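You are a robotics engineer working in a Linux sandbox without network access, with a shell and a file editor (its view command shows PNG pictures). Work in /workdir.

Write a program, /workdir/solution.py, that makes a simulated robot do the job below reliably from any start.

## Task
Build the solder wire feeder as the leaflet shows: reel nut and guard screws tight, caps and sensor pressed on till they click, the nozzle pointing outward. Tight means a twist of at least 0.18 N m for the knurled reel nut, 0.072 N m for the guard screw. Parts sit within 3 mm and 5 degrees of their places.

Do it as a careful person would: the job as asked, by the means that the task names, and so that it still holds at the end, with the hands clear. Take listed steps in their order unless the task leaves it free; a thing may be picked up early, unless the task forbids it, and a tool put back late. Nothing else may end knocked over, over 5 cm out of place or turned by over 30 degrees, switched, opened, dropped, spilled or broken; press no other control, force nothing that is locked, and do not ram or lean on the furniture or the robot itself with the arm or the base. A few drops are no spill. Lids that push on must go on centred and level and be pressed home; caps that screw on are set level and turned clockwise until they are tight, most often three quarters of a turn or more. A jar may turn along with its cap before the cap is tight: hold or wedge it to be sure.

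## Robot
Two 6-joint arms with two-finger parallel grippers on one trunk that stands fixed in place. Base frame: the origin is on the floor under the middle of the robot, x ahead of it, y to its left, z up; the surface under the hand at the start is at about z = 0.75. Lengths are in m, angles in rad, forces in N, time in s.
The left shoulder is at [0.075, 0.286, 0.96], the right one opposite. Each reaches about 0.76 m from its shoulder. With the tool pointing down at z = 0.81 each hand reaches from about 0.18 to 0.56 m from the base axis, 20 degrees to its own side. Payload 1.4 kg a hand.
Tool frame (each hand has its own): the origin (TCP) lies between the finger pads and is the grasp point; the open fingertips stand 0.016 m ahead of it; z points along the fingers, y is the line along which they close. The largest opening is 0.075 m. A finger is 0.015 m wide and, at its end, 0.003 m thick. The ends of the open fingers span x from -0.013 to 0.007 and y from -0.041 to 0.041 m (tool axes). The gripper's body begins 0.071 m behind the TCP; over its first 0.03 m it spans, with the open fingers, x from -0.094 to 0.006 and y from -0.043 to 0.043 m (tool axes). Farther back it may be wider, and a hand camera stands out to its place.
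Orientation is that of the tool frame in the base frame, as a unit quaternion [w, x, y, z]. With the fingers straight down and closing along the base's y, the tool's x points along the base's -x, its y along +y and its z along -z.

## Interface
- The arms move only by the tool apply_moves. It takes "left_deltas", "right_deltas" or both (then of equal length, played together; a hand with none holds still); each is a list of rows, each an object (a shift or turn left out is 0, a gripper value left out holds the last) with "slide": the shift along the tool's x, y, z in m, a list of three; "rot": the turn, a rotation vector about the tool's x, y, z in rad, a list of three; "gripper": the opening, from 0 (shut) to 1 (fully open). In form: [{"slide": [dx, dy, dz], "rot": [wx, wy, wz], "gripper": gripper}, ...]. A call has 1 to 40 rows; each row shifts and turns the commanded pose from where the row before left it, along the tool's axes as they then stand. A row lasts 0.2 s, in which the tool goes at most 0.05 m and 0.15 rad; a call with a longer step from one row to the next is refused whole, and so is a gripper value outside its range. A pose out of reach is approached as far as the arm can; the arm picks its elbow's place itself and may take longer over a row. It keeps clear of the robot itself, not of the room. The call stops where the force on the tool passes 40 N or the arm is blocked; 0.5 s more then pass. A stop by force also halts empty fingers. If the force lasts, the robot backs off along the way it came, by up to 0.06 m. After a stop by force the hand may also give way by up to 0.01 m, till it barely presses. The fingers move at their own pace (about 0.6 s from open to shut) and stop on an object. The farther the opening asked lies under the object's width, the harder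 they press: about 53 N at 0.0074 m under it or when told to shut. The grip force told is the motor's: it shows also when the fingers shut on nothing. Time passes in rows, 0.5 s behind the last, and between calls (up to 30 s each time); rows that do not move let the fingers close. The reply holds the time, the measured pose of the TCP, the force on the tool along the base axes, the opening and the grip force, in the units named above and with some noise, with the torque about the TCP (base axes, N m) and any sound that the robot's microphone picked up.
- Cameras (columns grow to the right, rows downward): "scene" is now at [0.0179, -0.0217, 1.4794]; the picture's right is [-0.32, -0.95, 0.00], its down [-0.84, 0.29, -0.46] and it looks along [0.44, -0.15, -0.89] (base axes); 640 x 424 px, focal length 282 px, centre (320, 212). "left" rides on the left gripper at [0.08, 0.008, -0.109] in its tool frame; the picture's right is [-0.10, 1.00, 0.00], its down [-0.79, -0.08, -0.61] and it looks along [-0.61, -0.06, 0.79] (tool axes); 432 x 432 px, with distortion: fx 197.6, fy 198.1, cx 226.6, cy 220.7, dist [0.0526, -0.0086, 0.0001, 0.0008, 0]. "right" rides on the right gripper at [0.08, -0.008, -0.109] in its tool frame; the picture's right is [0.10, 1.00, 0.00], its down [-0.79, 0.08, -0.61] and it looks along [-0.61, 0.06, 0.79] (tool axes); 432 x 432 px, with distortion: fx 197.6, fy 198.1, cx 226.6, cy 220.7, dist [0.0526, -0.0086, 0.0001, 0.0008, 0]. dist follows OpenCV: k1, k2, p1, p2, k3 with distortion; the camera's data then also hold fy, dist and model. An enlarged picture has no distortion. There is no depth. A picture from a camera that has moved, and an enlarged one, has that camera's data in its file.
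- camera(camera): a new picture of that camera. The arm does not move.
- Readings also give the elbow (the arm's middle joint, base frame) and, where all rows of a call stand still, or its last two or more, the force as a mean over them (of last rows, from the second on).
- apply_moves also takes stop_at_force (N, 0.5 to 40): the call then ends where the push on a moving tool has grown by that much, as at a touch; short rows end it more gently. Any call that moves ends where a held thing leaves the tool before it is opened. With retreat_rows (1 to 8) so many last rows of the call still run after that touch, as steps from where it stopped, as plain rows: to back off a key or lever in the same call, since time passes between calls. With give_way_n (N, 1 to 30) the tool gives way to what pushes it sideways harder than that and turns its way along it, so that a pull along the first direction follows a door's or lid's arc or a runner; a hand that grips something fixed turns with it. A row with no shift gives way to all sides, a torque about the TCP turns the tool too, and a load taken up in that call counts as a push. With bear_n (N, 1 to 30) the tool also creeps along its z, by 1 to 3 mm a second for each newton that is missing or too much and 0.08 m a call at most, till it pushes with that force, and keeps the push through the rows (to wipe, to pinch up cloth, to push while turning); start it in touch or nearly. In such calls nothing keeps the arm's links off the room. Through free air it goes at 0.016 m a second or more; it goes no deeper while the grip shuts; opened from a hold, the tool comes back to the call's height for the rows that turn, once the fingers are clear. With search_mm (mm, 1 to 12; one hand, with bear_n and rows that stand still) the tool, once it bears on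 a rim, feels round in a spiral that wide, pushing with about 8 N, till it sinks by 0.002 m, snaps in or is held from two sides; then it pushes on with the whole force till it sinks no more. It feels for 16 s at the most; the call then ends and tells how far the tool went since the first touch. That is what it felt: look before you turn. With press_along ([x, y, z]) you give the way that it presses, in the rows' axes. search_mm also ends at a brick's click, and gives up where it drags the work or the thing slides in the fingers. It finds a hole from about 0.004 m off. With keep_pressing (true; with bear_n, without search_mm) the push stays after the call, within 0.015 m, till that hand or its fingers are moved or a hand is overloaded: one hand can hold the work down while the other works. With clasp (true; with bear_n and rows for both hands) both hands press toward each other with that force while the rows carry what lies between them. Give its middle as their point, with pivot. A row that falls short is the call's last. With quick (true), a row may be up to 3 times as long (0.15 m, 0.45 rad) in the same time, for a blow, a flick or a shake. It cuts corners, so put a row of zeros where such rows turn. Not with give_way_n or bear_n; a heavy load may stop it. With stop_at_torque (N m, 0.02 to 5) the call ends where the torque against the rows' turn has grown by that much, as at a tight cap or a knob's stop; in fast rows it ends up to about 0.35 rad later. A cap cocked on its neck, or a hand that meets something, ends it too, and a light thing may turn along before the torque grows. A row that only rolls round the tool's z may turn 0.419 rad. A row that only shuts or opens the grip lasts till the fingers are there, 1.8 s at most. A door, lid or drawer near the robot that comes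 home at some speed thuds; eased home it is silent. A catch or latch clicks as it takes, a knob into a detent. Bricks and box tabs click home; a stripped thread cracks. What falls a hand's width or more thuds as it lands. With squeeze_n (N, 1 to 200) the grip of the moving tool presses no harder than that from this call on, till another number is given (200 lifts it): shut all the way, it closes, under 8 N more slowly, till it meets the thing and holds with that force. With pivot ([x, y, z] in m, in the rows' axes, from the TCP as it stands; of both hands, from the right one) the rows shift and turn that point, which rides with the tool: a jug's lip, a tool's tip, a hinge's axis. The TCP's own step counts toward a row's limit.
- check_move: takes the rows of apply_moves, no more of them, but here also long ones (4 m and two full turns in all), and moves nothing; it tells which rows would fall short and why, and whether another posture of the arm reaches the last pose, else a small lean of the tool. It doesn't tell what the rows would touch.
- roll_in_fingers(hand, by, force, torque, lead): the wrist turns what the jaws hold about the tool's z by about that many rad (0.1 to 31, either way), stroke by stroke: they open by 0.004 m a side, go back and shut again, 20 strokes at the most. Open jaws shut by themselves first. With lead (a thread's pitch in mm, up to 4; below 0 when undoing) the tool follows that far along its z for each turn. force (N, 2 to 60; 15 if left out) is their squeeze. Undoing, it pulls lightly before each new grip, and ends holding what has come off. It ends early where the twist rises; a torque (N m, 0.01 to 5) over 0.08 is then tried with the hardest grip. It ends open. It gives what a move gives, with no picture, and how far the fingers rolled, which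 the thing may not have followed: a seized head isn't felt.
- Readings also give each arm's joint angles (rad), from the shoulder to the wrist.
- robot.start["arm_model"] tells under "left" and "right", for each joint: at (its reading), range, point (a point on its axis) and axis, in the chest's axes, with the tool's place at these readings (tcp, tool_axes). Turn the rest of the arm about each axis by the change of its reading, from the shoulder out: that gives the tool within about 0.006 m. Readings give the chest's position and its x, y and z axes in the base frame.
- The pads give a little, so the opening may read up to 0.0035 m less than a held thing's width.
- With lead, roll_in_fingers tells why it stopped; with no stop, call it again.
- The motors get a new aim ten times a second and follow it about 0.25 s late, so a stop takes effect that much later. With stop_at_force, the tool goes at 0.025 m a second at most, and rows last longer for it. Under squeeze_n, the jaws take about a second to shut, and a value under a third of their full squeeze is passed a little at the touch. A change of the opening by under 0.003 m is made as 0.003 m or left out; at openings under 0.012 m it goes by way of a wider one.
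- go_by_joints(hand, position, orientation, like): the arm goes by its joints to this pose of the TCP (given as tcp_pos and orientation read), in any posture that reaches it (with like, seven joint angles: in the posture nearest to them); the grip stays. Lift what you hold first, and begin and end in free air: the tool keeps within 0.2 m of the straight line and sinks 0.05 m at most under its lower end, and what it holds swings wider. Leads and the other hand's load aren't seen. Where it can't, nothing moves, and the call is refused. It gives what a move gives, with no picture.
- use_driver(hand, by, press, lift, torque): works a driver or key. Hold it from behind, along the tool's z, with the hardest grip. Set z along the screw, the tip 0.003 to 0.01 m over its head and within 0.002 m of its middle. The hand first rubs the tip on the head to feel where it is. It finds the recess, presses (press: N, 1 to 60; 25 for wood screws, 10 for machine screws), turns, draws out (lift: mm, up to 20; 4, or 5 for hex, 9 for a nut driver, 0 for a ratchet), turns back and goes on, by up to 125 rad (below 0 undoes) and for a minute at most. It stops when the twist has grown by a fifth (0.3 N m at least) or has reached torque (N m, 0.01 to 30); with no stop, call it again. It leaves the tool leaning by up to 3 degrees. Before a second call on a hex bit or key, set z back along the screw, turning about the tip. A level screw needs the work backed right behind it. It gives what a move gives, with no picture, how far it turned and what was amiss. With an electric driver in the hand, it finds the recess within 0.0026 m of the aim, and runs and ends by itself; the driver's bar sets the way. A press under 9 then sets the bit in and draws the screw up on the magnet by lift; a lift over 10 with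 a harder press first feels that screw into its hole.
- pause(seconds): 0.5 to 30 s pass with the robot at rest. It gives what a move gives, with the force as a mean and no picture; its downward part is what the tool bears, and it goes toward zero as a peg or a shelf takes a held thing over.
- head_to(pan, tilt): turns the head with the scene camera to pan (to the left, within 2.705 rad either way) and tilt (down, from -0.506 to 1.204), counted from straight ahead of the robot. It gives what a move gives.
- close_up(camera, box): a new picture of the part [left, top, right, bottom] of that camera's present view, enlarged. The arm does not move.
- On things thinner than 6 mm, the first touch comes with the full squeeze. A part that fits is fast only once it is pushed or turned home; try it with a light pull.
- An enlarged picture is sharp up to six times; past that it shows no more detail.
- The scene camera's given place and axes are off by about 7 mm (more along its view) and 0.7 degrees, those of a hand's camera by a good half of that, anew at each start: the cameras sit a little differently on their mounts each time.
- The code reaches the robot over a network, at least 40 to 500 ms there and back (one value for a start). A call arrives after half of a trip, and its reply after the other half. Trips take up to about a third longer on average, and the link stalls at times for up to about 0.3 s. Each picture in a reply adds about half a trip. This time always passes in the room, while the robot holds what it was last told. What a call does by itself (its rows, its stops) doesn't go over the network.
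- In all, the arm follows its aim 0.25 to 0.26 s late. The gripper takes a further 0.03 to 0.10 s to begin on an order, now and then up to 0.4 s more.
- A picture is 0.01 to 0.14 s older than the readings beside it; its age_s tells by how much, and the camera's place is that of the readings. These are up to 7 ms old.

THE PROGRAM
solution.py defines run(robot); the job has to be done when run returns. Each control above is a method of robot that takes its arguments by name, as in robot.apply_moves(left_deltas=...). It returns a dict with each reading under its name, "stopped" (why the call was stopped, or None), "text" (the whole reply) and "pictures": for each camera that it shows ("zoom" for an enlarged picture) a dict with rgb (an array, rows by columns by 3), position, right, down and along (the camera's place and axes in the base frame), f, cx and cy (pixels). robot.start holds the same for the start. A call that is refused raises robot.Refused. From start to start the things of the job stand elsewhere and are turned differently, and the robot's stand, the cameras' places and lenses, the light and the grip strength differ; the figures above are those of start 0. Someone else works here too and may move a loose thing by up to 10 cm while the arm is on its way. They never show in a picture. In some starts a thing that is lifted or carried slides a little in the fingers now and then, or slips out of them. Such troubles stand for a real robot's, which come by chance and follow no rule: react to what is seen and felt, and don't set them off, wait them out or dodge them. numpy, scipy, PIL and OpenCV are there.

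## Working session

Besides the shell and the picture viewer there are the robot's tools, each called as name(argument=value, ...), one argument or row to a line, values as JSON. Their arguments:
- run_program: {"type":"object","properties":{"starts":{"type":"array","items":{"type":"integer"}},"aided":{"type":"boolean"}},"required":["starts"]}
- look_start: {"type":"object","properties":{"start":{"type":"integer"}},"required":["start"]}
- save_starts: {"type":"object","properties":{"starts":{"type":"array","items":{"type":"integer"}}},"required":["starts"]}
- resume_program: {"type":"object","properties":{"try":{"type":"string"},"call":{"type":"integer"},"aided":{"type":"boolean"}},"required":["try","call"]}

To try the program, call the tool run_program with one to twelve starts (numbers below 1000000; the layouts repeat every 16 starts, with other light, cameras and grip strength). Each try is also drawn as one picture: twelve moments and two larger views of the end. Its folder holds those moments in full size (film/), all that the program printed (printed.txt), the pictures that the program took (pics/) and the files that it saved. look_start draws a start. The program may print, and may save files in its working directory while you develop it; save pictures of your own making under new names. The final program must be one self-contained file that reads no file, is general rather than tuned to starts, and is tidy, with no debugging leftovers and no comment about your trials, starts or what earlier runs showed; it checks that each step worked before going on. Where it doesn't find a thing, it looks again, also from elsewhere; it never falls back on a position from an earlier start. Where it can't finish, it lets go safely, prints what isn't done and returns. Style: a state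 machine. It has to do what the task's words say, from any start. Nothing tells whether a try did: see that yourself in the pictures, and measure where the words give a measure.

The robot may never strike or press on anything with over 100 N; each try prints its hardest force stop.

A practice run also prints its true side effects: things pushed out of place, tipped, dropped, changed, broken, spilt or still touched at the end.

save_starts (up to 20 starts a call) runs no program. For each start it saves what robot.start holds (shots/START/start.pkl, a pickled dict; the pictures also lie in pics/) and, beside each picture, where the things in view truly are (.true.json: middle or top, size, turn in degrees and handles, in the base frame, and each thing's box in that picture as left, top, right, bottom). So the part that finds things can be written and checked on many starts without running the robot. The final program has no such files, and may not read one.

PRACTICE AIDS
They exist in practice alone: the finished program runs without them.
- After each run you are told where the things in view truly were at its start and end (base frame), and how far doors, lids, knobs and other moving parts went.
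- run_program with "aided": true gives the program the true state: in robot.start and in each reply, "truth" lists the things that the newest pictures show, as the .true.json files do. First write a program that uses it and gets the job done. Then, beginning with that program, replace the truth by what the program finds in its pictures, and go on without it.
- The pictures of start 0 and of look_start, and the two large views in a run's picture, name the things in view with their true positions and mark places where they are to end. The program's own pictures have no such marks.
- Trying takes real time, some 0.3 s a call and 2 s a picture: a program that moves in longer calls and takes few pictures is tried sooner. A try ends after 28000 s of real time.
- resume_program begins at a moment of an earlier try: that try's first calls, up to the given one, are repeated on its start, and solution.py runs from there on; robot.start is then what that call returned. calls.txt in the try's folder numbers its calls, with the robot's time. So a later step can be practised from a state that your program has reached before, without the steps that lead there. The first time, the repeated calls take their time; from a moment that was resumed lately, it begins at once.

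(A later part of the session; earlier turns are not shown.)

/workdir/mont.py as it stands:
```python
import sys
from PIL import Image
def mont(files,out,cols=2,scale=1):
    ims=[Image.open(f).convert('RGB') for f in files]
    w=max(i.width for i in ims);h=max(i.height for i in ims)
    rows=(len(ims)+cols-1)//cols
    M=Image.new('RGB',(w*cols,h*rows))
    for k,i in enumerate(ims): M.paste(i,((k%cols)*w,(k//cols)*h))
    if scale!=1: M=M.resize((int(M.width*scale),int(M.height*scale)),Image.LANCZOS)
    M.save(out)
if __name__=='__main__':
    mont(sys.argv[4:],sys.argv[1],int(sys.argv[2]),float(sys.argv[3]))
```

```bash
cd /workdir; head -72 runs/005_start1/printed.txt | cut -c1-220; ls runs/005_start1/pics
```

```text
 0.8 [0.2102, -0.5074, 1.0124] [-0.002, 0.002, 1.0, -0.004] [-0.9, -0.5, -0.3] [-0.813, 0.047, 0.0, 1.649, 1.44, 1.58, -0.812] 0.0749 None [] 0.8
time_s: 0.8
left_tcp_pos: [0.2677, 0.0604, 0.986]
left_orientation: [0.004, 0.003, 1.0, -0.001]
left_ft_force: [-0.6, 0.1, -0.3]
left_mean force: [-0.28, -0.19, -0.09]
left_torque: [0.02, 0.0, 0.0]
left_gripper_width: 0.0749
left_grip_force: 0.0
left_joint angles: [0.763, 0.286, 0.0, 1.473, 1.377, 1.574, 0.757]
left_elbow: [0.128, 0.2351, 1.2128]
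right_tcp_pos: [0.2102, -0.5074, 1.0124]
right_orientation: [-0.002, 0.002, 1.0, -0.004]
right_ft_force: [-0.9, -0.5, -0.3]
right_mean force: [-0.39, -0.38, -0.26]
right_torque: [0.0, 0.02, 0.02]
right_gripper_width: 0.0749
right_grip_force: 0.0
right_joint angles: [-0.813, 0.047, 0.0, 1.649, 1.44, 1.58, -0.812]
right_elbow: [0.0819, -0.3239, 1.224]
right joints allow a turn about the tool's z of: [3.142, -1.222]
chest position: [-0.0001, -0.0, 0.9602]
chest axes: [[1.0, 0.0, 0.0], [0.0, 1.0, 0.0], [0.0, 0.0, 1.0]]
head pan, tilt: [-0.079, 1.131]
dict_keys(['stopped', 'text', 'time_s', 'left_tcp_pos', 'left_orientation', 'left_ft_force', 'left_mean force', 'left_torque', 'left_gripper_width', 'left_grip_force', 'left_joint angles', 'left_elbow', 'right_tcp_pos', 
{'stopped': None, 'text': 'right hand would fall short: row 1 (row 1: joint 4 at its end (1 is at the shoulder); short by 0.371 m and 0.0 rad; no clear posture reaches the last pose from here)', 'right hand would fall sh
go 3.4 [0.3713, -0.3465, 1.0103] [0.002, 0.0, 1.0, -0.002] [-3.8, 1.0, -1.9] [-0.131, 0.342, 0.0, 1.302, 1.494, 1.573, -0.129] 0.0749 None [] 3.2
down 5.3 [0.3706, -0.3476, 0.8923] [0.0, 0.001, 1.0, -0.001] [0.9, 0.7, 1.4] [-0.133, 0.374, 0.0, 1.731, 1.037, 1.573, -0.131] 0.0749 None [] 4.8
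still 6.6 [0.3704, -0.3475, 0.8922] [-0.001, 0.001, 1.0, -0.001] [-0.5, 0.4, 0.4] [-0.133, 0.374, 0.0, 1.731, 1.037, 1.573, -0.131] 0.0749 None [] 6.8
x+1 7.5 [0.369, -0.3479, 0.8913] [-0.003, 0.002, 1.0, -0.001] [1.7, -0.1, 0.5] [-0.134, 0.374, 0.0, 1.737, 1.037, 1.574, -0.131] 0.0749 None [] 7.7
x+1 8.5 [0.3674, -0.3474, 0.8908] [-0.004, 0.001, 1.0, -0.001] [3.4, -0.9, 0.8] [-0.133, 0.37, 0.0, 1.745, 1.033, 1.574, -0.131] 0.0749 None [] 8.7
x+1 9.4 [0.3674, -0.3474, 0.8907] [-0.004, 0.001, 1.0, -0.001] [2.0, -1.0, 1.3] [-0.133, 0.37, 0.0, 1.745, 1.033, 1.574, -0.131] 0.0749 None [] 9.4
x+1 10.3 [0.3659, -0.3477, 0.8907] [-0.004, 0.002, 1.0, -0.001] [3.9, -0.7, 0.7] [-0.134, 0.365, 0.0, 1.752, 1.031, 1.574, -0.131] 0.0749 None [] 11.8
x+1 11.2 [0.3653, -0.3474, 0.8902] [-0.004, 0.002, 1.0, -0.001] [2.8, -0.6, 0.7] [-0.134, 0.365, 0.0, 1.756, 1.028, 1.574, -0.131] 0.0749 None [] 13.4
x+1 12.1 [0.3645, -0.3478, 0.89] [-0.004, 0.002, 1.0, -0.001] [2.5, 0.8, 0.2] [-0.136, 0.361, 0.0, 1.761, 1.026, 1.574, -0.131] 0.0749 None [] 14.1
x+1 13.0 [0.3627, -0.3472, 0.8899] [-0.004, 0.002, 1.0, -0.001] [3.7, 0.8, 0.2] [-0.134, 0.354, 0.0, 1.77, 1.025, 1.574, -0.131] 0.0749 None [] 14.9
x+1 13.9 [0.3619, -0.3475, 0.8905] [-0.004, 0.002, 1.0, -0.001] [3.1, 0.2, 0.4] [-0.136, 0.351, 0.0, 1.773, 1.025, 1.574, -0.131] 0.0749 None [] 15.8
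x-1 14.8 [0.3621, -0.3473, 0.8903] [-0.004, 0.002, 1.0, -0.001] [1.1, 0.2, 0.3] [-0.134, 0.351, 0.0, 1.773, 1.023, 1.574, -0.131] 0.0749 None [] 16.8
x-1 15.7 [0.3638, -0.3478, 0.8908] [-0.001, 0.002, 1.0, -0.002] [-2.6, 1.0, 0.2] [-0.134, 0.354, 0.0, 1.766, 1.023, 1.574, -0.131] 0.0749 None [] 17.5
x-1 16.6 [0.3649, -0.3477, 0.8912] [-0.001, 0.002, 1.0, -0.002] [-2.4, -0.7, -0.8] [-0.134, 0.354, 0.0, 1.763, 1.025, 1.574, -0.131] 0.0749 None [] 18.9
x-1 17.5 [0.3664, -0.3477, 0.8912] [0.001, 0.002, 1.0, -0.002] [-3.4, 0.3, -1.0] [-0.134, 0.36, 0.0, 1.758, 1.025, 1.574, -0.131] 0.0749 None [] 19.7
x-1 18.4 [0.3681, -0.3477, 0.8915] [0.001, 0.001, 1.0, -0.002] [-3.8, 0.5, 0.2] [-0.133, 0.363, 0.0, 1.751, 1.026, 1.574, -0.131] 0.0749 None [] 20.6
x-1 19.4 [0.3678, -0.3477, 0.8907] [0.0, 0.001, 1.0, -0.002] [-2.6, 0.3, -0.6] [-0.133, 0.367, 0.0, 1.751, 1.026, 1.574, -0.131] 0.0749 None [] 21.7
x-1 20.3 [0.37, -0.3478, 0.8909] [0.001, 0.001, 1.0, -0.002] [-2.3, 0.0, -0.5] [-0.133, 0.372, 0.0, 1.742, 1.026, 1.574, -0.131] 0.0749 None [] 22.8
x-1 21.2 [0.3708, -0.3478, 0.8912] [0.002, 0.001, 1.0, -0.002] [-3.4, 0.4, -0.2] [-0.133, 0.374, 0.0, 1.737, 1.028, 1.574, -0.131] 0.0749 None [] 23.7
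y+1 22.1 [0.3713, -0.3473, 0.8902] [0.001, 0.001, 1.0, -0.002] [-2.5, -0.4, -0.2] [-0.131, 0.377, 0.0, 1.737, 1.028, 1.574, -0.131] 0.0749 None [] 25.2
y+1 23.0 [0.3713, -0.3467, 0.8903] [0.001, 0.0, 1.0, -0.002] [0.5, -1.0, 0.3] [-0.129, 0.377, 0.0, 1.737, 1.028, 1.574, -0.129] 0.0749 None [] 26.3
y+1 23.9 [0.3712, -0.3458, 0.8903] [0.001, 0.0, 1.0, -0.002] [0.5, -1.0, 0.0] [-0.127, 0.375, 0.0, 1.737, 1.028, 1.574, -0.127] 0.0749 None [] 27.1
y+1 24.8 [0.3714, -0.3445, 0.8903] [0.001, 0.0, 1.0, -0.002] [0.0, -1.0, 0.2] [-0.124, 0.375, 0.0, 1.737, 1.028, 1.574, -0.124] 0.0749 None [] 27.9
y+1 25.7 [0.3717, -0.3437, 0.8902] [0.001, 0.0, 1.0, -0.002] [0.7, -1.2, 0.3] [-0.12, 0.375, 0.0, 1.737, 1.028, 1.574, -0.12] 0.0749 None [] 28.7
y+1 26.6 [0.3719, -0.3419, 0.8904] [0.001, 0.0, 1.0, -0.002] [0.1, -1.2, 0.4] [-0.117, 0.375, 0.0, 1.737, 1.028, 1.574, -0.117] 0.0749 None [] 29.8
y+1 27.5 [0.3717, -0.3416, 0.8903] [0.001, 0.0, 1.0, -0.002] [0.2, -0.6, 0.5] [-0.115, 0.375, 0.0, 1.737, 1.028, 1.574, -0.115] 0.0749 None [] 31.2
y+1 28.5 [0.3718, -0.3408, 0.8903] [0.001, 0.0, 1.0, -0.002] [1.0, -0.5, 0.5] [-0.113, 0.375, 0.0, 1.737, 1.028, 1.574, -0.113] 0.0749 None [] 32.1
y-1 29.4 [0.3718, -0.341, 0.8903] [0.001, 0.0, 1.0, -0.002] [1.0, 0.4, 0.3] [-0.113, 0.375, 0.0, 1.737, 1.028, 1.574, -0.113] 0.0749 None [] 33.1
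y-1 30.3 [0.3716, -0.3419, 0.8903] [0.001, 0.001, 1.0, -0.002] [0.8, 0.4, 0.2] [-0.115, 0.375, 0.0, 1.737, 1.028, 1.574, -0.113] 0.0749 None [] 34.0
y-1 31.2 [0.3715, -0.3426, 0.8901] [0.001, 0.002, 1.0, -0.002] [1.2, 0.0, 0.6] [-0.119, 0.375, 0.0, 1.737, 1.028, 1.574, -0.115] 0.0749 None [] 34.8
y-1 32.1 [0.3714, -0.3436, 0.8901] [0.0, 0.003, 1.0, -0.002] [1.4, -0.2, 0.8] [-0.12, 0.375, 0.0, 1.737, 1.028, 1.574, -0.115] 0.0749 None [] 35.7
y-1 33.0 [0.3714, -0.345, 0.8901] [0.0, 0.004, 1.0, -0.002] [0.2, 0.3, 0.5] [-0.126, 0.375, 0.0, 1.737, 1.028, 1.574, -0.119] 0.0749 None [] 37.4
y-1 33.9 [0.3709, -0.3457, 0.8902] [0.0, 0.004, 1.0, -0.002] [1.4, 0.0, 1.0] [-0.127, 0.375, 0.0, 1.737, 1.028, 1.574, -0.12] 0.0749 None [] 38.3
y-1 34.8 [0.3715, -0.3472, 0.8904] [0.001, 0.004, 1.0, -0.002] [1.7, 0.0, -0.4] [-0.131, 0.377, 0.0, 1.735, 1.028, 1.574, -0.124] 0.0749 None [] 39.4
y-1 35.8 [0.3713, -0.3477, 0.8904] [0.001, 0.004, 1.0, -0.002] [0.9, 0.2, 0.5] [-0.133, 0.377, 0.0, 1.735, 1.028, 1.574, -0.126] 0.0749 None [] 40.3
z-1 36.6 [0.3707, -0.3484, 0.8905] [0.0, 0.004, 1.0, -0.002] [-0.6, -0.6, -0.6] [-0.134, 0.377, 0.0, 1.735, 1.03, 1.574, -0.127] 0.0749 None [] 41.4
z-1 37.5 [0.3715, -0.3479, 0.8922] [0.001, 0.004, 1.0, -0.002] [2.5, -0.1, 0.2] [-0.133, 0.375, 0.0, 1.73, 1.035, 1.574, -0.127] 0.0749 None [] 42.5
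z-1 38.5 [0.3712, -0.3478, 0.8922] [0.0, 0.002, 1.0, -0.002] [0.2, 0.9, -0.2] [-0.133, 0.375, 0.0, 1.73, 1.037, 1.574, -0.127] 0.0749 None [] 44.3
z-1 39.4 [0.3706, -0.3476, 0.8927] [-0.002, 0.003, 1.0, -0.002] [1.0, 0.4, -1.1] [-0.133, 0.375, 0.0, 1.728, 1.04, 1.574, -0.127] 0.0749 None [] 45.3
z-1 40.3 [0.3706, -0.3474, 0.8933] [-0.001, 0.003, 1.0, -0.002] [-0.9, 0.0, -1.5] [-0.133, 0.375, 0.0, 1.726, 1.042, 1.574, -0.127] 0.0749 None [] 46.4
z-1 41.2 [0.3707, -0.3476, 0.8949] [-0.002, 0.003, 1.0, -0.002] [-0.5, -0.3, -1.9] [-0.133, 0.375, 0.0, 1.721, 1.049, 1.574, -0.127] 0.0749 None [] 47.4
z-1 42.1 [0.3708, -0.3476, 0.8954] [-0.002, 0.003, 1.0, -0.002] [0.0, -0.1, -1.5] [-0.133, 0.375, 0.0, 1.719, 1.051, 1.574, -0.127] 0.0749 None [] 48.5
z-1 43.0 [0.3711, -0.3476, 0.8964] [-0.002, 0.003, 1.0, -0.002] [0.2, -1.5, -2.2] [-0.133, 0.374, 0.0, 1.714, 1.058, 1.574, -0.127] 0.0749 None [] 49.6
z+1 43.9 [0.3709, -0.3481, 0.8965] [-0.001, 0.003, 1.0, -0.002] [3.6, 0.5, 0.5] [-0.134, 0.372, 0.0, 1.716, 1.056, 1.574, -0.127] 0.0749 None [] 51.5
z+1 44.8 [0.3707, -0.348, 0.8963] [-0.002, 0.003, 1.0, -0.002] [1.5, 0.1, 0.0] [-0.133, 0.372, 0.0, 1.717, 1.056, 1.574, -0.127] 0.0749 None [] 52.6
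z+1 45.7 [0.3703, -0.3479, 0.896] [-0.002, 0.003, 1.0, -0.002] [1.3, -0.1, 0.6] [-0.133, 0.372, 0.0, 1.719, 1.054, 1.574, -0.127] 0.0749 None [] 53.5
000_left.json
000_left.png
000_right.json
000_right.png
000_scene.json
000_scene.png
066_right.json
066_right.png
067_zoom.json
067_zoom.png
069_right.json
069_right.png
070_zoom.json
070_zoom.png
072_right.json
072_right.png
073_zoom.json
073_zoom.png
076_right.json
076_right.png
077_zoom.json
077_zoom.png
```

```bash
cd /workdir; python3 mont.py tmp/a.png 4 1 runs/005_start1/pics/0{66,69,72,76}_right.png runs/005_start1/pics/0{67,70,73,77}_zoom.png; cat runs/005_start1/pics/076_right.json runs/005_start1/pics/077_zoom.json
```

```text
{"position": [0.292, -0.3544, 0.9999], "right": [-0.0899, 0.9959, -0.0064], "down": [0.79, 0.0752, 0.6085], "along": [0.6065, 0.0497, -0.7936], "f": 197.6, "cx": 226.6, "cy": 220.7, "fy": 198.1, "dist": [0.0526, -0.0086, 0.0001, 0.0008, 0], "model": "radial", "age_s": 0.102}{"position": [0.292, -0.3544, 0.9999], "right": [-0.0899, 0.9959, -0.0064], "down": [0.79, 0.0752, 0.6085], "along": [0.6065, 0.0497, -0.7936], "f": 432.2, "cx": 217.5, "cy": 217.5, "age_s": 0.091}
```

View /workdir/tmp/a.png

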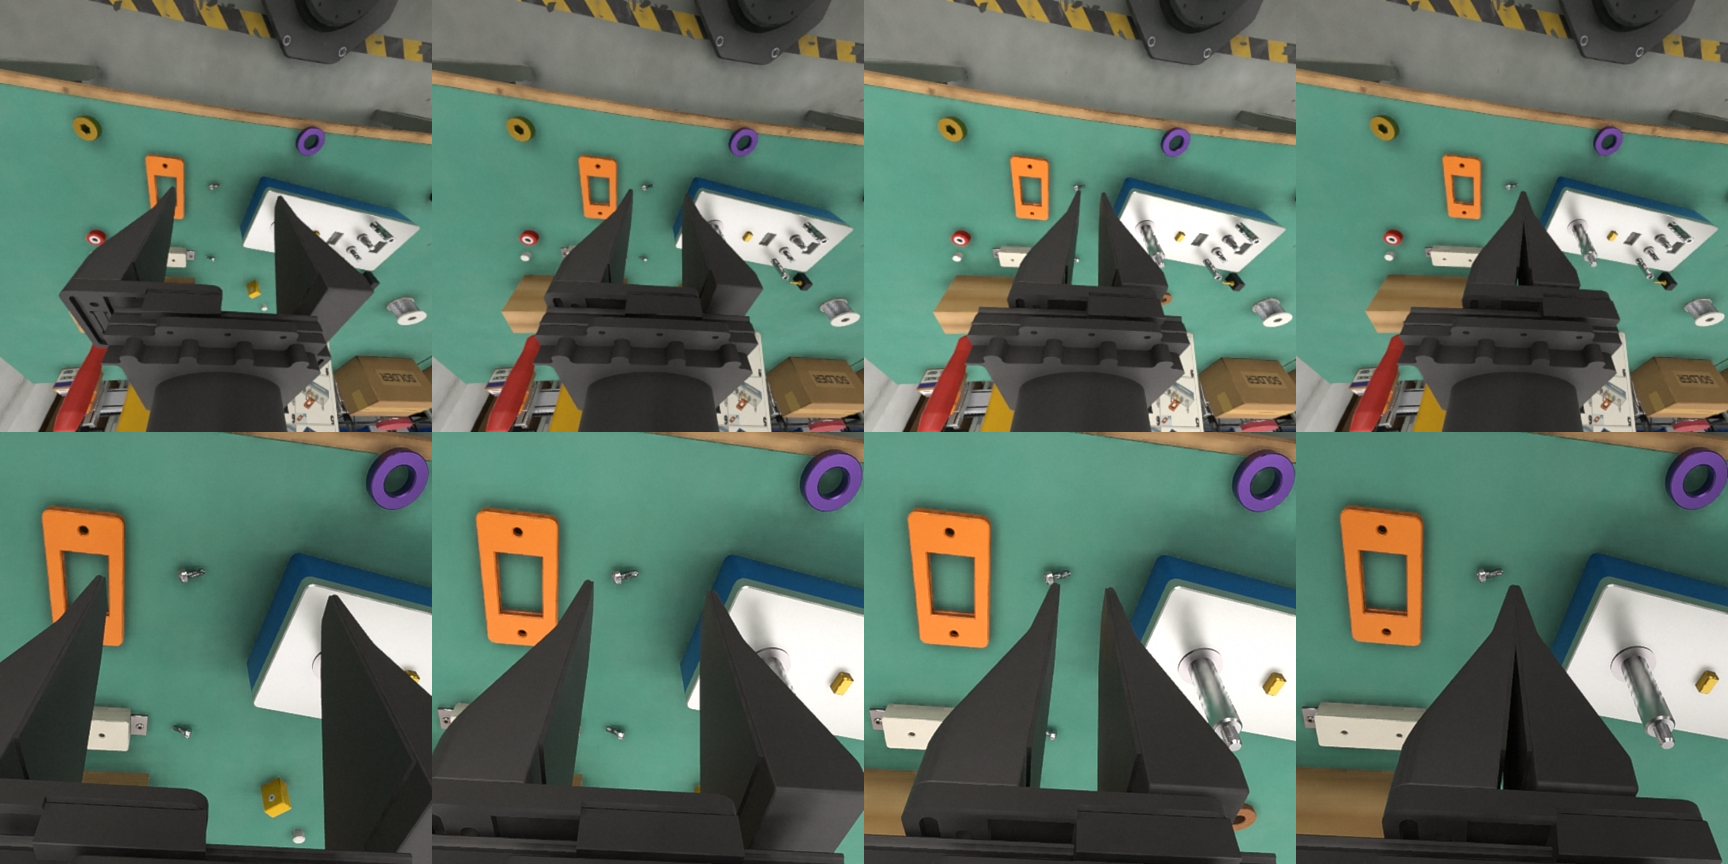

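```bash
cd /workdir; mkdir -p src; cat > src/base0.py <<'E'
import numpy as np, cv2, time, pickle
from scipy.spatial.transform import Rotation
from numpy import sin, cos, pi, radians, degrees
from numpy.linalg import norm, inv

def rot(v): return Rotation.from_rotvec(np.asarray(v,float)).as_matrix()
def rotvec(R): return Rotation.from_matrix(R).as_rotvec()
def rx(a): return rot([a,0,0])
def ry(a): return rot([0,a,0])
def rz(a): return rot([0,0,a])
def pose(R=None,p=(0,0,0)):
    T=np.eye(4); T[:3,3]=p
    if R is not None: T[:3,:3]=R
    return T
def apply(T,P): return np.asarray(P,float)@T[:3,:3].T+T[:3,3]
def wrap(a): return (a+pi)%(2*pi)-pi
DOWN=np.diag([-1.,1,-1])
SIDE={'right':1,'left':-1}
LIM=np.array([[-2.583,3.019],[-1.535,2.059],[0.035,3.054],[-1.535,1.535],[0.035,3.106],[-2.059,2.059]])
UP,FORE,FANG=0.264,np.hypot(.245,.06),np.arctan2(.06,.245)
def fk(hand,q):
    s=SIDE[hand]
    T=pose(rz(s*q[0]),(0.06,-s*0.3,0.96))@pose(ry(q[1]),(0.02,0,0))@pose(ry(q[2]-pi/2),(0,0,UP))@pose(ry(q[3]-pi/2),(.245,0,.06))
    return T@pose(rx(-s*(q[4]-pi/2))@rz(-s*q[5]),(0,0,-.074))@pose(DOWN,(-.044,0,-.1663))
def ik(hand,T):
    s=SIDE[hand]
    w=apply(T,(-.044,0,-.1663))-(0.06,-s*0.3,0.96)
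    a=np.arctan2(w[1],w[0])
    M=rz(-a)@T[:3,:3]@DOWN
    pitch,b,c=Rotation.from_matrix(M).as_euler('YXZ')
    r=np.hypot(w[0],w[1])-0.02+.074*sin(pitch); z=w[2]+.074*cos(pitch)
    d=np.hypot(r,z)
    if d>UP+FORE-1e-4 or d<0.08: return None
    q2=np.arctan2(r,z)-np.arccos((UP**2+d*d-FORE**2)/(2*UP*d))
    q3=pi-np.arccos((UP**2+FORE**2-d*d)/(2*UP*FORE))+FANG
    q=np.array([s*a,q2,q3,pitch-q2-q3+pi,pi/2-s*b,-s*c])
    return q if np.all(q>LIM[:,0]) and np.all(q<LIM[:,1]) else None
def tool(p,az=0,tilt=0): return pose(rz(az)@ry(-tilt)@DOWN,p)
def blend(A,B,t): return pose(A[:3,:3]@rot(t*rotvec(A[:3,:3].T@B[:3,:3])),A[:3,3]+t*(B[:3,3]-A[:3,3]))
def rows_of(path):
    out=[]
    for A,B in zip(path,path[1:]):
        D=inv(A)@B
        out.append({'slide':D[:3,3].tolist(),'rot':rotvec(D[:3,:3]).tolist()})
    return out
class Bot:
    def __init__(s,robot): s.robot=robot; s.r=robot.start; s.shots=[]
    def T(s,h):
        w,x,y,z=s.r[h+'_orientation']
        return pose(Rotation.from_quat([x,y,z,w]).as_matrix(),s.r[h+'_tcp_pos'])
    def q(s,h): return np.delete(s.r[h+'_joint angles'],2)
    def jpath(s,h,q1):
        q0=s.q(h)
        for n in range(1,200):
            P=[fk(h,q0+(q1-q0)*k/n) for k in range(n+1)]
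            rows=rows_of(P)
            if all(norm(r['slide'])<.045 and norm(r['rot'])<.14 for r in rows): return rows
    def lpath(s,h,B,step=.03):
        A=s.T(h); D=inv(A)@B
        n=int(max(norm(D[:3,3])/step,norm(rotvec(D[:3,:3]))/.12))+1
        return rows_of([blend(A,B,k/n) for k in range(n+1)])
    def play(s,rows,**k):
        n=max(map(len,rows.values()))
        rows={h:r+[{}]*(n-len(r)) for h,r in rows.items()}
        for i in range(0,n,40):
            s.r=s.robot.apply_moves(**{h+'_deltas':r[i:i+40] for h,r in rows.items()},**k)
            if s.r['stopped']: print('STOP',s.r['stopped']); break
        return s.r
    def goj(s,h,T): 
        q=ik(h,T)
        if q is None: print('no ik',h,T[:3,3]); return None
        return s.play({h:s.jpath(h,q)})
    def gol(s,h,T,**k): return s.play({h:s.lpath(h,T)},**k)
    def grip(s,h,w,**k): return s.play({h:[{'gripper':w/0.075}]},**k)
    def keep(s,pic,cam,tag):
        s.shots.append(dict(pic=pic,cam=cam,tag=tag,r={k:v for k,v in s.r.items() if k not in('pictures','text')}))
        return pic
    def cam(s,c,tag=''): return s.keep(s.robot.camera(camera=c)['pictures'][c],c,tag)
    def zoom(s,c,u,v,half,tag=''):
        k=1 if c!='scene' else 424/640
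        return s.keep(s.robot.close_up(camera=c,box=[int(u-half),int(v-half*k),int(u+half),int(v+half*k)])['pictures']['zoom'],c,tag)
    def save(s): pickle.dump(s.shots,open('shots.pkl','wb'))
def campose(pic): return pose(np.array([pic['right'],pic['down'],pic['along']]).T,pic['position'])
def project(pic,P,C=None):
    C=campose(pic) if C is None else C
    X=apply(inv(C),P); x=X[...,:2]/X[...,2:]
    if 'dist' in pic:
        k1,k2,p1,p2,k3=pic['dist']; r2=(x**2).sum(-1,keepdims=True)
        a,b=x[...,:1],x[...,1:]
        x=x*(1+k1*r2+k2*r2**2)+np.concatenate([2*p1*a*b+p2*(r2+2*a*a),p1*(r2+2*b*b)+2*p2*a*b],-1)
    return x*[pic['f'],pic.get('fy',pic['f'])]+[pic['cx'],pic['cy']]
PARK=np.array([-1.0,0.0,1.65,1.45,pi/2,-0.5])
E
cat > exp.py <<'E'
def run(robot):
    b=Bot(robot)
    b.play({h:b.jpath(h,PARK) for h in SIDE})
    b.r=robot.head_to(pan=-0.2,tilt=0.95)
    p=b.cam('scene')
    for x in (0.32,0.62):
        for y in (0.25,-0.1,-0.45):
            u,v=project(p,(x,y,0.75)); b.zoom('scene',u,v,p['f']*0.3)
    b.save()
E
cat src/base0.py exp.py > solution.py
python3 - <<'E'
import sys; sys.path.insert(0,'src')
from base0 import *
s=pickle.load(open('shots/1/start.pkl','rb'))
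class R: start=s
b=Bot(R)
for h in SIDE:
    print(np.round(fk(h,b.q(h))-b.T(h),4)[:3]); print(ik(h,b.T(h))-b.q(h)); 
    q=np.array([.3,.5,1.2,.4,1.0,-.7]); print(ik(h,fk(h,q))); print(fk(h,PARK)[:3,3])
E
```

```text
[[-0.     -0.003   0.0012  0.0003]
 [-0.003  -0.     -0.0024 -0.0001]
 [-0.0012 -0.0024  0.      0.0001]]
[-0.00127538  0.00148301 -0.00105366  0.00210782 -0.00079755  0.00171178]
[ 0.3  0.5  1.2  0.4  1.  -0.7]
[ 0.1721331  -0.51367939  1.02272953]
[[-0.     -0.     -0.0017 -0.    ]
 [-0.      0.      0.0005  0.    ]
 [ 0.0017  0.0005 -0.     -0.0002]]
[ 0.0004803  -0.00133475  0.00067238 -0.00091952  0.0008614   0.00046574]
[ 0.3  0.5  1.2  0.4  1.  -0.7]
[0.1721331  0.51367939 1.02272953]
```

run_program(
  starts=[6,8],
)

```text
start 6: the program ran to its end; ended at 7 s after 9 calls; force stops 0; side effects: none; picture: runs/006_start6/film.png
truly, at the start (base frame, m): feeder chassis middle [0.56, -0.227, 0.806], turned 125.0 degrees; brake disc middle [0.554, 0.08, 0.754], turned -107.0 degrees; solder wire reel middle [0.44, 0.046, 0.768], turned 127.0 degrees; reel collar middle [0.467, 0.122, 0.755], turned 167.0 degrees; drive roller middle [0.373, -0.179, 0.756], turned 31.0 degrees; pinch roller middle [0.327, -0.286, 0.756], turned -45.0 degrees; inlet guide middle [0.624, -0.033, 0.764], turned 176.0 degrees; outlet nozzle middle [0.667, 0.111, 0.764], turned 169.0 degrees; roller guard middle [0.4, -0.537, 0.754], turned 140.0 degrees; knurled reel nut middle [0.356, -0.115, 0.757], turned -168.0 degrees; roller cap middle [0.412, -0.365, 0.755], turned -82.0 degrees; roller cap middle [0.405, -0.309, 0.755], turned 14.0 degrees; wire sensor middle [0.412, -0.062, 0.758], turned 57.0 degrees; guard screw middle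 [0.469, -0.487, 0.753], turned 119.0 degrees; guard screw middle [0.562, -0.451, 0.753], turned 154.0 degrees; electric cross screwdriver middle [0.614, -0.42, 0.909], turned -90.0 degrees
truly, at the end (base frame, m): feeder chassis middle [0.56, -0.227, 0.806], turned 125.0 degrees; brake disc middle [0.554, 0.08, 0.754], turned -107.0 degrees; solder wire reel middle [0.44, 0.046, 0.768], turned 127.0 degrees; reel collar middle [0.467, 0.122, 0.755], turned 167.0 degrees; drive roller middle [0.373, -0.179, 0.756], turned 31.0 degrees; pinch roller middle [0.327, -0.286, 0.756], turned -45.0 degrees; inlet guide middle [0.624, -0.033, 0.764], turned 176.0 degrees; outlet nozzle middle [0.667, 0.111, 0.764], turned 169.0 degrees; roller guard middle [0.4, -0.537, 0.754], turned 140.0 degrees; knurled reel nut middle [0.356, -0.115, 0.757], turned -168.0 degrees; roller cap middle [0.412, -0.365, 0.755], turned -82.0 degrees; roller cap middle [0.405, -0.309, 0.755], turned 14.0 degrees; wire sensor middle [0.412, -0.062, 0.758], turned 57.0 degrees; guard screw middle [0.469, -0.487, 0.753], turned 119.0 degrees; guard screw middle [0.562, -0.451, 0.753], turned 154.0 degrees

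start 8: the program ran to its end; ended at 8 s after 9 calls; force stops 0; side effects: none; picture: runs/006_start8/film.png
truly, at the start (base frame, m): feeder chassis middle [0.48, 0.001, 0.806], turned 39.0 degrees; brake disc middle [0.414, 0.378, 0.754], turned 136.0 degrees; solder wire reel middle [0.229, 0.201, 0.768], turned -116.0 degrees; reel collar middle [0.304, 0.058, 0.755], turned 15.0 degrees; drive roller middle [0.382, 0.21, 0.756], turned 19.0 degrees; pinch roller middle [0.374, 0.088, 0.756], turned -179.0 degrees; inlet guide middle [0.288, 0.247, 0.764], turned 69.0 degrees; outlet nozzle middle [0.497, 0.205, 0.764], turned 28.0 degrees; roller guard middle [0.502, -0.197, 0.754], turned -134.0 degrees; knurled reel nut middle [0.301, 0.311, 0.757], turned -37.0 degrees; roller cap middle [0.609, -0.175, 0.755], turned 49.0 degrees; roller cap middle [0.576, -0.144, 0.755], turned -93.0 degrees; wire sensor middle [0.321, 0.353, 0.758], turned 50.0 degrees; feeder leaflet middle [0.633, 0.395, 0.883], turned -47.0 degrees
truly, at the end (base frame, m): feeder chassis middle [0.48, 0.001, 0.806], turned 39.0 degrees; brake disc middle [0.414, 0.378, 0.754], turned 136.0 degrees; solder wire reel middle [0.229, 0.201, 0.768], turned -116.0 degrees; reel collar middle [0.304, 0.058, 0.755], turned 15.0 degrees; drive roller middle [0.382, 0.21, 0.756], turned 19.0 degrees; pinch roller middle [0.374, 0.088, 0.756], turned -179.0 degrees; inlet guide middle [0.288, 0.247, 0.764], turned 69.0 degrees; outlet nozzle middle [0.497, 0.205, 0.764], turned 28.0 degrees; roller guard middle [0.502, -0.197, 0.754], turned -134.0 degrees; knurled reel nut middle [0.301, 0.311, 0.757], turned -37.0 degrees; roller cap middle [0.609, -0.175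, 0.755], turned 49.0 degrees; roller cap middle [0.576, -0.144, 0.755], turned -93.0 degrees; wire sensor middle [0.321, 0.353, 0.758], turned 50.0 degrees
```

```bash
cd /workdir; ls runs/006_start6 runs/006_start6/pics; cat > ortho.py <<'E'
import sys; sys.path.insert(0,'src')
from base0 import *
def ortho(shots,res=0.001,x=(0.1,0.95),y=(-0.7,0.55)):
    X,Y=np.meshgrid(np.arange(x[1],x[0],-res),np.arange(y[1],y[0],-res),indexing='ij')
    P=np.stack([X,Y,X*0+.752],-1)
    out=np.zeros(X.shape+(3,),np.uint8)
    for s in shots:
        p=s['pic']; uv=(project(p,P)-0.5).astype(np.float32)
        h,w=p['rgb'].shape[:2]
        m=(uv[...,0]>0)&(uv[...,0]<w-1)&(uv[...,1]>0)&(uv[...,1]<h-1)
        im=cv2.remap(p['rgb'],uv[...,0],uv[...,1],cv2.INTER_LINEAR)
        out[m]=im[m]
    return out
if __name__=='__main__':
    ims=[ortho(pickle.load(open(f'{d}/shots.pkl','rb')),0.0013) for d in sys.argv[1:]]
    cv2.imwrite('tmp/a.png',np.hstack(ims)[...,::-1])
E
python3 ortho.py runs/006_start6 runs/006_start8
```

```text
runs/006_start6:
calls.txt
film
film.png
pics
printed.txt
shots.pkl
solution.py

runs/006_start6/pics:
000_left.json
000_left.png
000_right.json
000_right.png
000_scene.json
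000_scene.png
003_scene.json
003_scene.png
004_zoom.json
004_zoom.png
005_zoom.json
005_zoom.png
006_zoom.json
006_zoom.png
007_zoom.json
007_zoom.png
008_zoom.json
008_zoom.png
009_zoom.json
009_zoom.png
```

View /workdir/tmp/a.png

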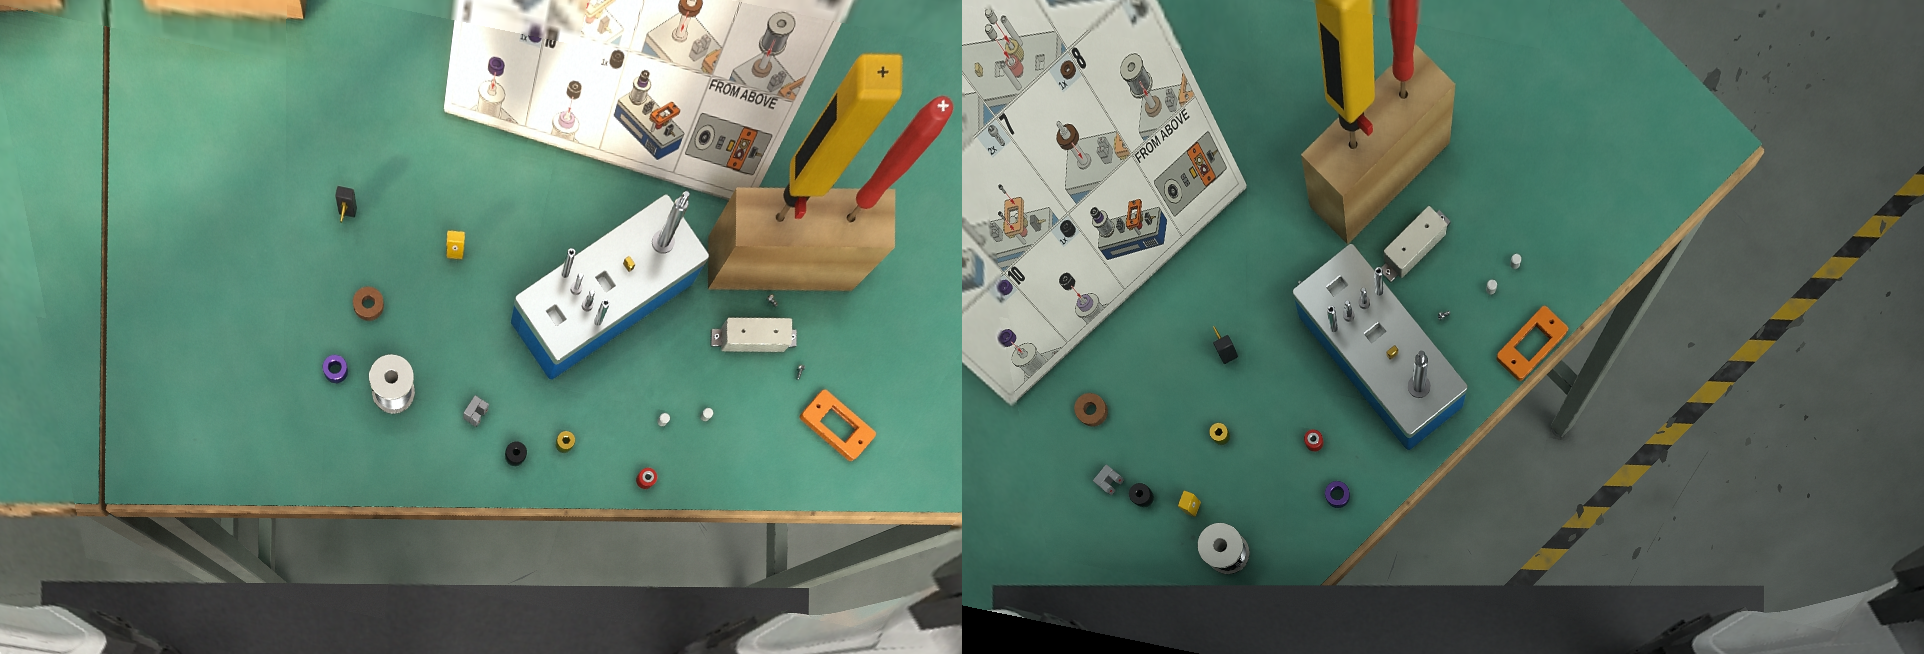

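```bash
cd /workdir; cat > exp.py <<'E'
def run(robot):
    b=Bot(robot)
    b.play({h:b.jpath(h,PARK) for h in SIDE})
    def view(h,name,P,az,tilt,local,size):
        T=tool((0,0,0),az,tilt); T[:3,3]=np.array(P)-T[:3,:3]@local
        if b.goj(h,T) is None: return
        p=b.cam(h,name); u,v=project(p,P); d=norm(p['position']-np.array(P))
        b.zoom(h,u,v,max(36,size/2/d*198),name)
    L={'disc':(0.325,0.115,.754),'inlet':(0.239,0.004,.764),'nozzle':(0.238,0.158,.764),'nut':(0.435,0.06,.757),'sensor':(0.332,0.191,.758),'screw':(0.374,0.018,.753)}
    R={'reel':(0.223,-0.11,.768),'collar':(0.491,-0.037,.755),'drive':(0.49,-0.184,.756),'pinch':(0.249,-0.193,.756),'guard':(0.341,-0.512,.754),'cap':(0.363,-0.315,.755)}
    for h,D in (('left',L),('right',R)):
        for n,P in D.items():
            az=np.arctan2(P[1]+SIDE[h]*.3,P[0]-.06)
            size={'guard':.14,'reel':.11}.get(n,.075)
            b.goj(h,tool((P[0]-.03,P[1],.92),az,0))
            if n in('collar','drive'):
                view(h,n,P,az+1.2,0,(0.02,0,0.11),size)
                continue
            view(h,n,P,az,0,(-0.01,0,0.06),size)
            if n in('sensor','nozzle','inlet','screw','guard'):
                for d in (1.3,-1.3):
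                    b.goj(h,tool((P[0]-.03,P[1],.92),az+d,0))
                    view(h,n,P,az+d,0,(-0.01,0,0.06),size)
            b.gol(h,pose(None,(0,0,.09))@b.T(h))
        if h=='left': b.play({h:b.jpath(h,PARK)})
    C=pose(rz(radians(-96)),(0.388,-0.169,0.75))
    h='right'
    for az,tilt,loc in ((0.3,0,(0.04,0,.10)),(1.5,0,(0.04,0,.11)),(-1.3,0,(0.04,0,.11)),(0.3,0.5,(0.05,0,.08))):
        P=apply(C,(0,0,.05))
        T=tool((0,0,0),az,tilt); T[:3,3]=P-T[:3,:3]@loc
        if b.goj(h,T) is None: continue
        p=b.cam(h,'chassis')
        u,v=project(p,P); b.zoom(h,u,v,135,'chassis')
        for X in ((.046,0,.055),(-.075,0,.075),(-.005,0,.04)):
            u,v=project(p,apply(C,X)); b.zoom(h,u,v,50,'chassis')
    # gripper from the scene camera
    b.r=robot.head_to(pan=0,tilt=1.0)
    for T in (pose(rz(pi/2)@ry(-1.5)@rz(pi/2)@DOWN,(0.3,0.0,1.1)),pose(rz(pi/2)@ry(-1.5)@DOWN,(0.3,0.0,1.1))):
        q=ik(h,T); print(q)
        if b.goj(h,T) is None: continue
        p=b.cam('scene','grip'); u,v=project(p,apply(b.T(h),(0,0,-.07))); b.zoom('scene',u,v,110,'grip')
        u,v=project(p,apply(b.T(h),(0,0,-.01))); b.zoom('scene',u,v,53,'grip')
    b.save()
E
cat src/base0.py exp.py > solution.py
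```

```text
(no output)
```

run_program(
  starts=[13],
)

```text
start 13: the program crashed; ended at 145 s after 99 calls; force stops 0; side effects: none; picture: runs/007_start13/film.png
truly, at the start (base frame, m): feeder chassis middle [0.388, -0.169, 0.806], turned -96.0 degrees; brake disc middle [0.325, 0.115, 0.754], turned -39.0 degrees; solder wire reel middle [0.223, -0.11, 0.768], turned 26.0 degrees; reel collar middle [0.491, -0.037, 0.755], turned 92.0 degrees; drive roller middle [0.49, -0.184, 0.756], turned -105.0 degrees; pinch roller middle [0.249, -0.193, 0.756], turned 131.0 degrees; inlet guide middle [0.239, 0.004, 0.764], turned 69.0 degrees; outlet nozzle middle [0.238, 0.158, 0.764], turned -115.0 degrees; roller guard middle [0.341, -0.512, 0.754], turned -5.0 degrees; knurled reel nut middle [0.435, 0.06, 0.757], turned -168.0 degrees; roller cap middle [0.363, -0.315, 0.755], turned -171.0 degrees; roller cap middle [0.281, -0.328, 0.755], turned 103.0 degrees; wire sensor middle [0.332, 0.191, 0.758], turned 78.0 degrees; guard screw middle [0.374, 0.018, 0.753], turned 128.0 degrees; guard screw middle [0.314, -0.371, 0.753], turned 82.0 degrees; electric cross screwdriver middle [0.514, -0.37, 0.909], turned -90.0 degrees
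truly, at the end (base frame, m): feeder chassis middle [0.388, -0.169, 0.806], turned -96.0 degrees; brake disc middle [0.325, 0.115, 0.754], turned -39.0 degrees; solder wire reel middle [0.223, -0.11, 0.768], turned 26.0 degrees; reel collar middle [0.491, -0.037, 0.755], turned 92.0 degrees; drive roller middle [0.49, -0.184, 0.756], turned -105.0 degrees; pinch roller middle [0.249, -0.193, 0.756], turned 131.0 degrees; inlet guide middle [0.239, 0.004, 0.764], turned 69.0 degrees; outlet nozzle middle [0.238, 0.158, 0.764], turned -115.0 degrees; roller guard middle [0.341, -0.512, 0.754], turned -5.0 degrees; knurled reel nut middle [0.435, 0.06, 0.757], turned -168.0 degrees; roller cap middle [0.363, -0.315, 0.755], turned -171.0 degrees; wire sensor middle [0.332, 0.191, 0.758], turned 78.0 degrees; guard screw middle [0.374, 0.018, 0.753], turned 128.0 degrees; electric cross screwdriver middle [0.514, -0.37, 0.909], turned -90.0 degrees; feeder leaflet middle [0.651, 0.002, 0.883], turned -97.0 degrees
no ik right [ 0.461 -0.037  0.92 ]
no ik right [ 0.48747657 -0.01731281  0.865     ]
Traceback (most recent call last):
  File "solution.py", line 125, in run
    u,v=project(p,P); b.zoom(h,u,v,135,'chassis')
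                      ~~~~~~^^^^^^^^^^^^^^^^^^^^^
  File "solution.py", line 81, in zoom
    return s.keep(s.robot.close_up(camera=c,box=[int(u-half),int(v-half*k),int(u+half),int(v+half*k)])['pictures']['zoom'],c,tag)
                  ~~~~~~~~~~~~~~~~^^^^^^^^^^^^^^^^^^^^^^^^^^^^^^^^^^^^^^^^^^^^^^^^^^^^^^^^^^^^^^^^^^^^
Refused: -15 is not a number from 0 to 432
```

```bash
cd /workdir; ls runs/007_start13/pics/*zoom.png | wc -l; ls runs/007_start13/pics/*zoom.png | xargs -n1 basename | tr '\n' ' '; python3 mont.py tmp/a.png 4 1 $(ls runs/007_start13/pics/*zoom.png | head -12);  python3 mont.py tmp/b.png 4 1 $(ls runs/007_start13/pics/*zoom.png | tail -n +13)
```

```text
21
006_zoom.png 012_zoom.png 017_zoom.png 022_zoom.png 028_zoom.png 033_zoom.png 038_zoom.png 044_zoom.png 050_zoom.png 055_zoom.png 060_zoom.png 066_zoom.png 071_zoom.png 076_zoom.png 084_zoom.png 090_zoom.png 094_zoom.png 100_zoom.png 105_zoom.png 110_zoom.png 116_zoom.png 
```

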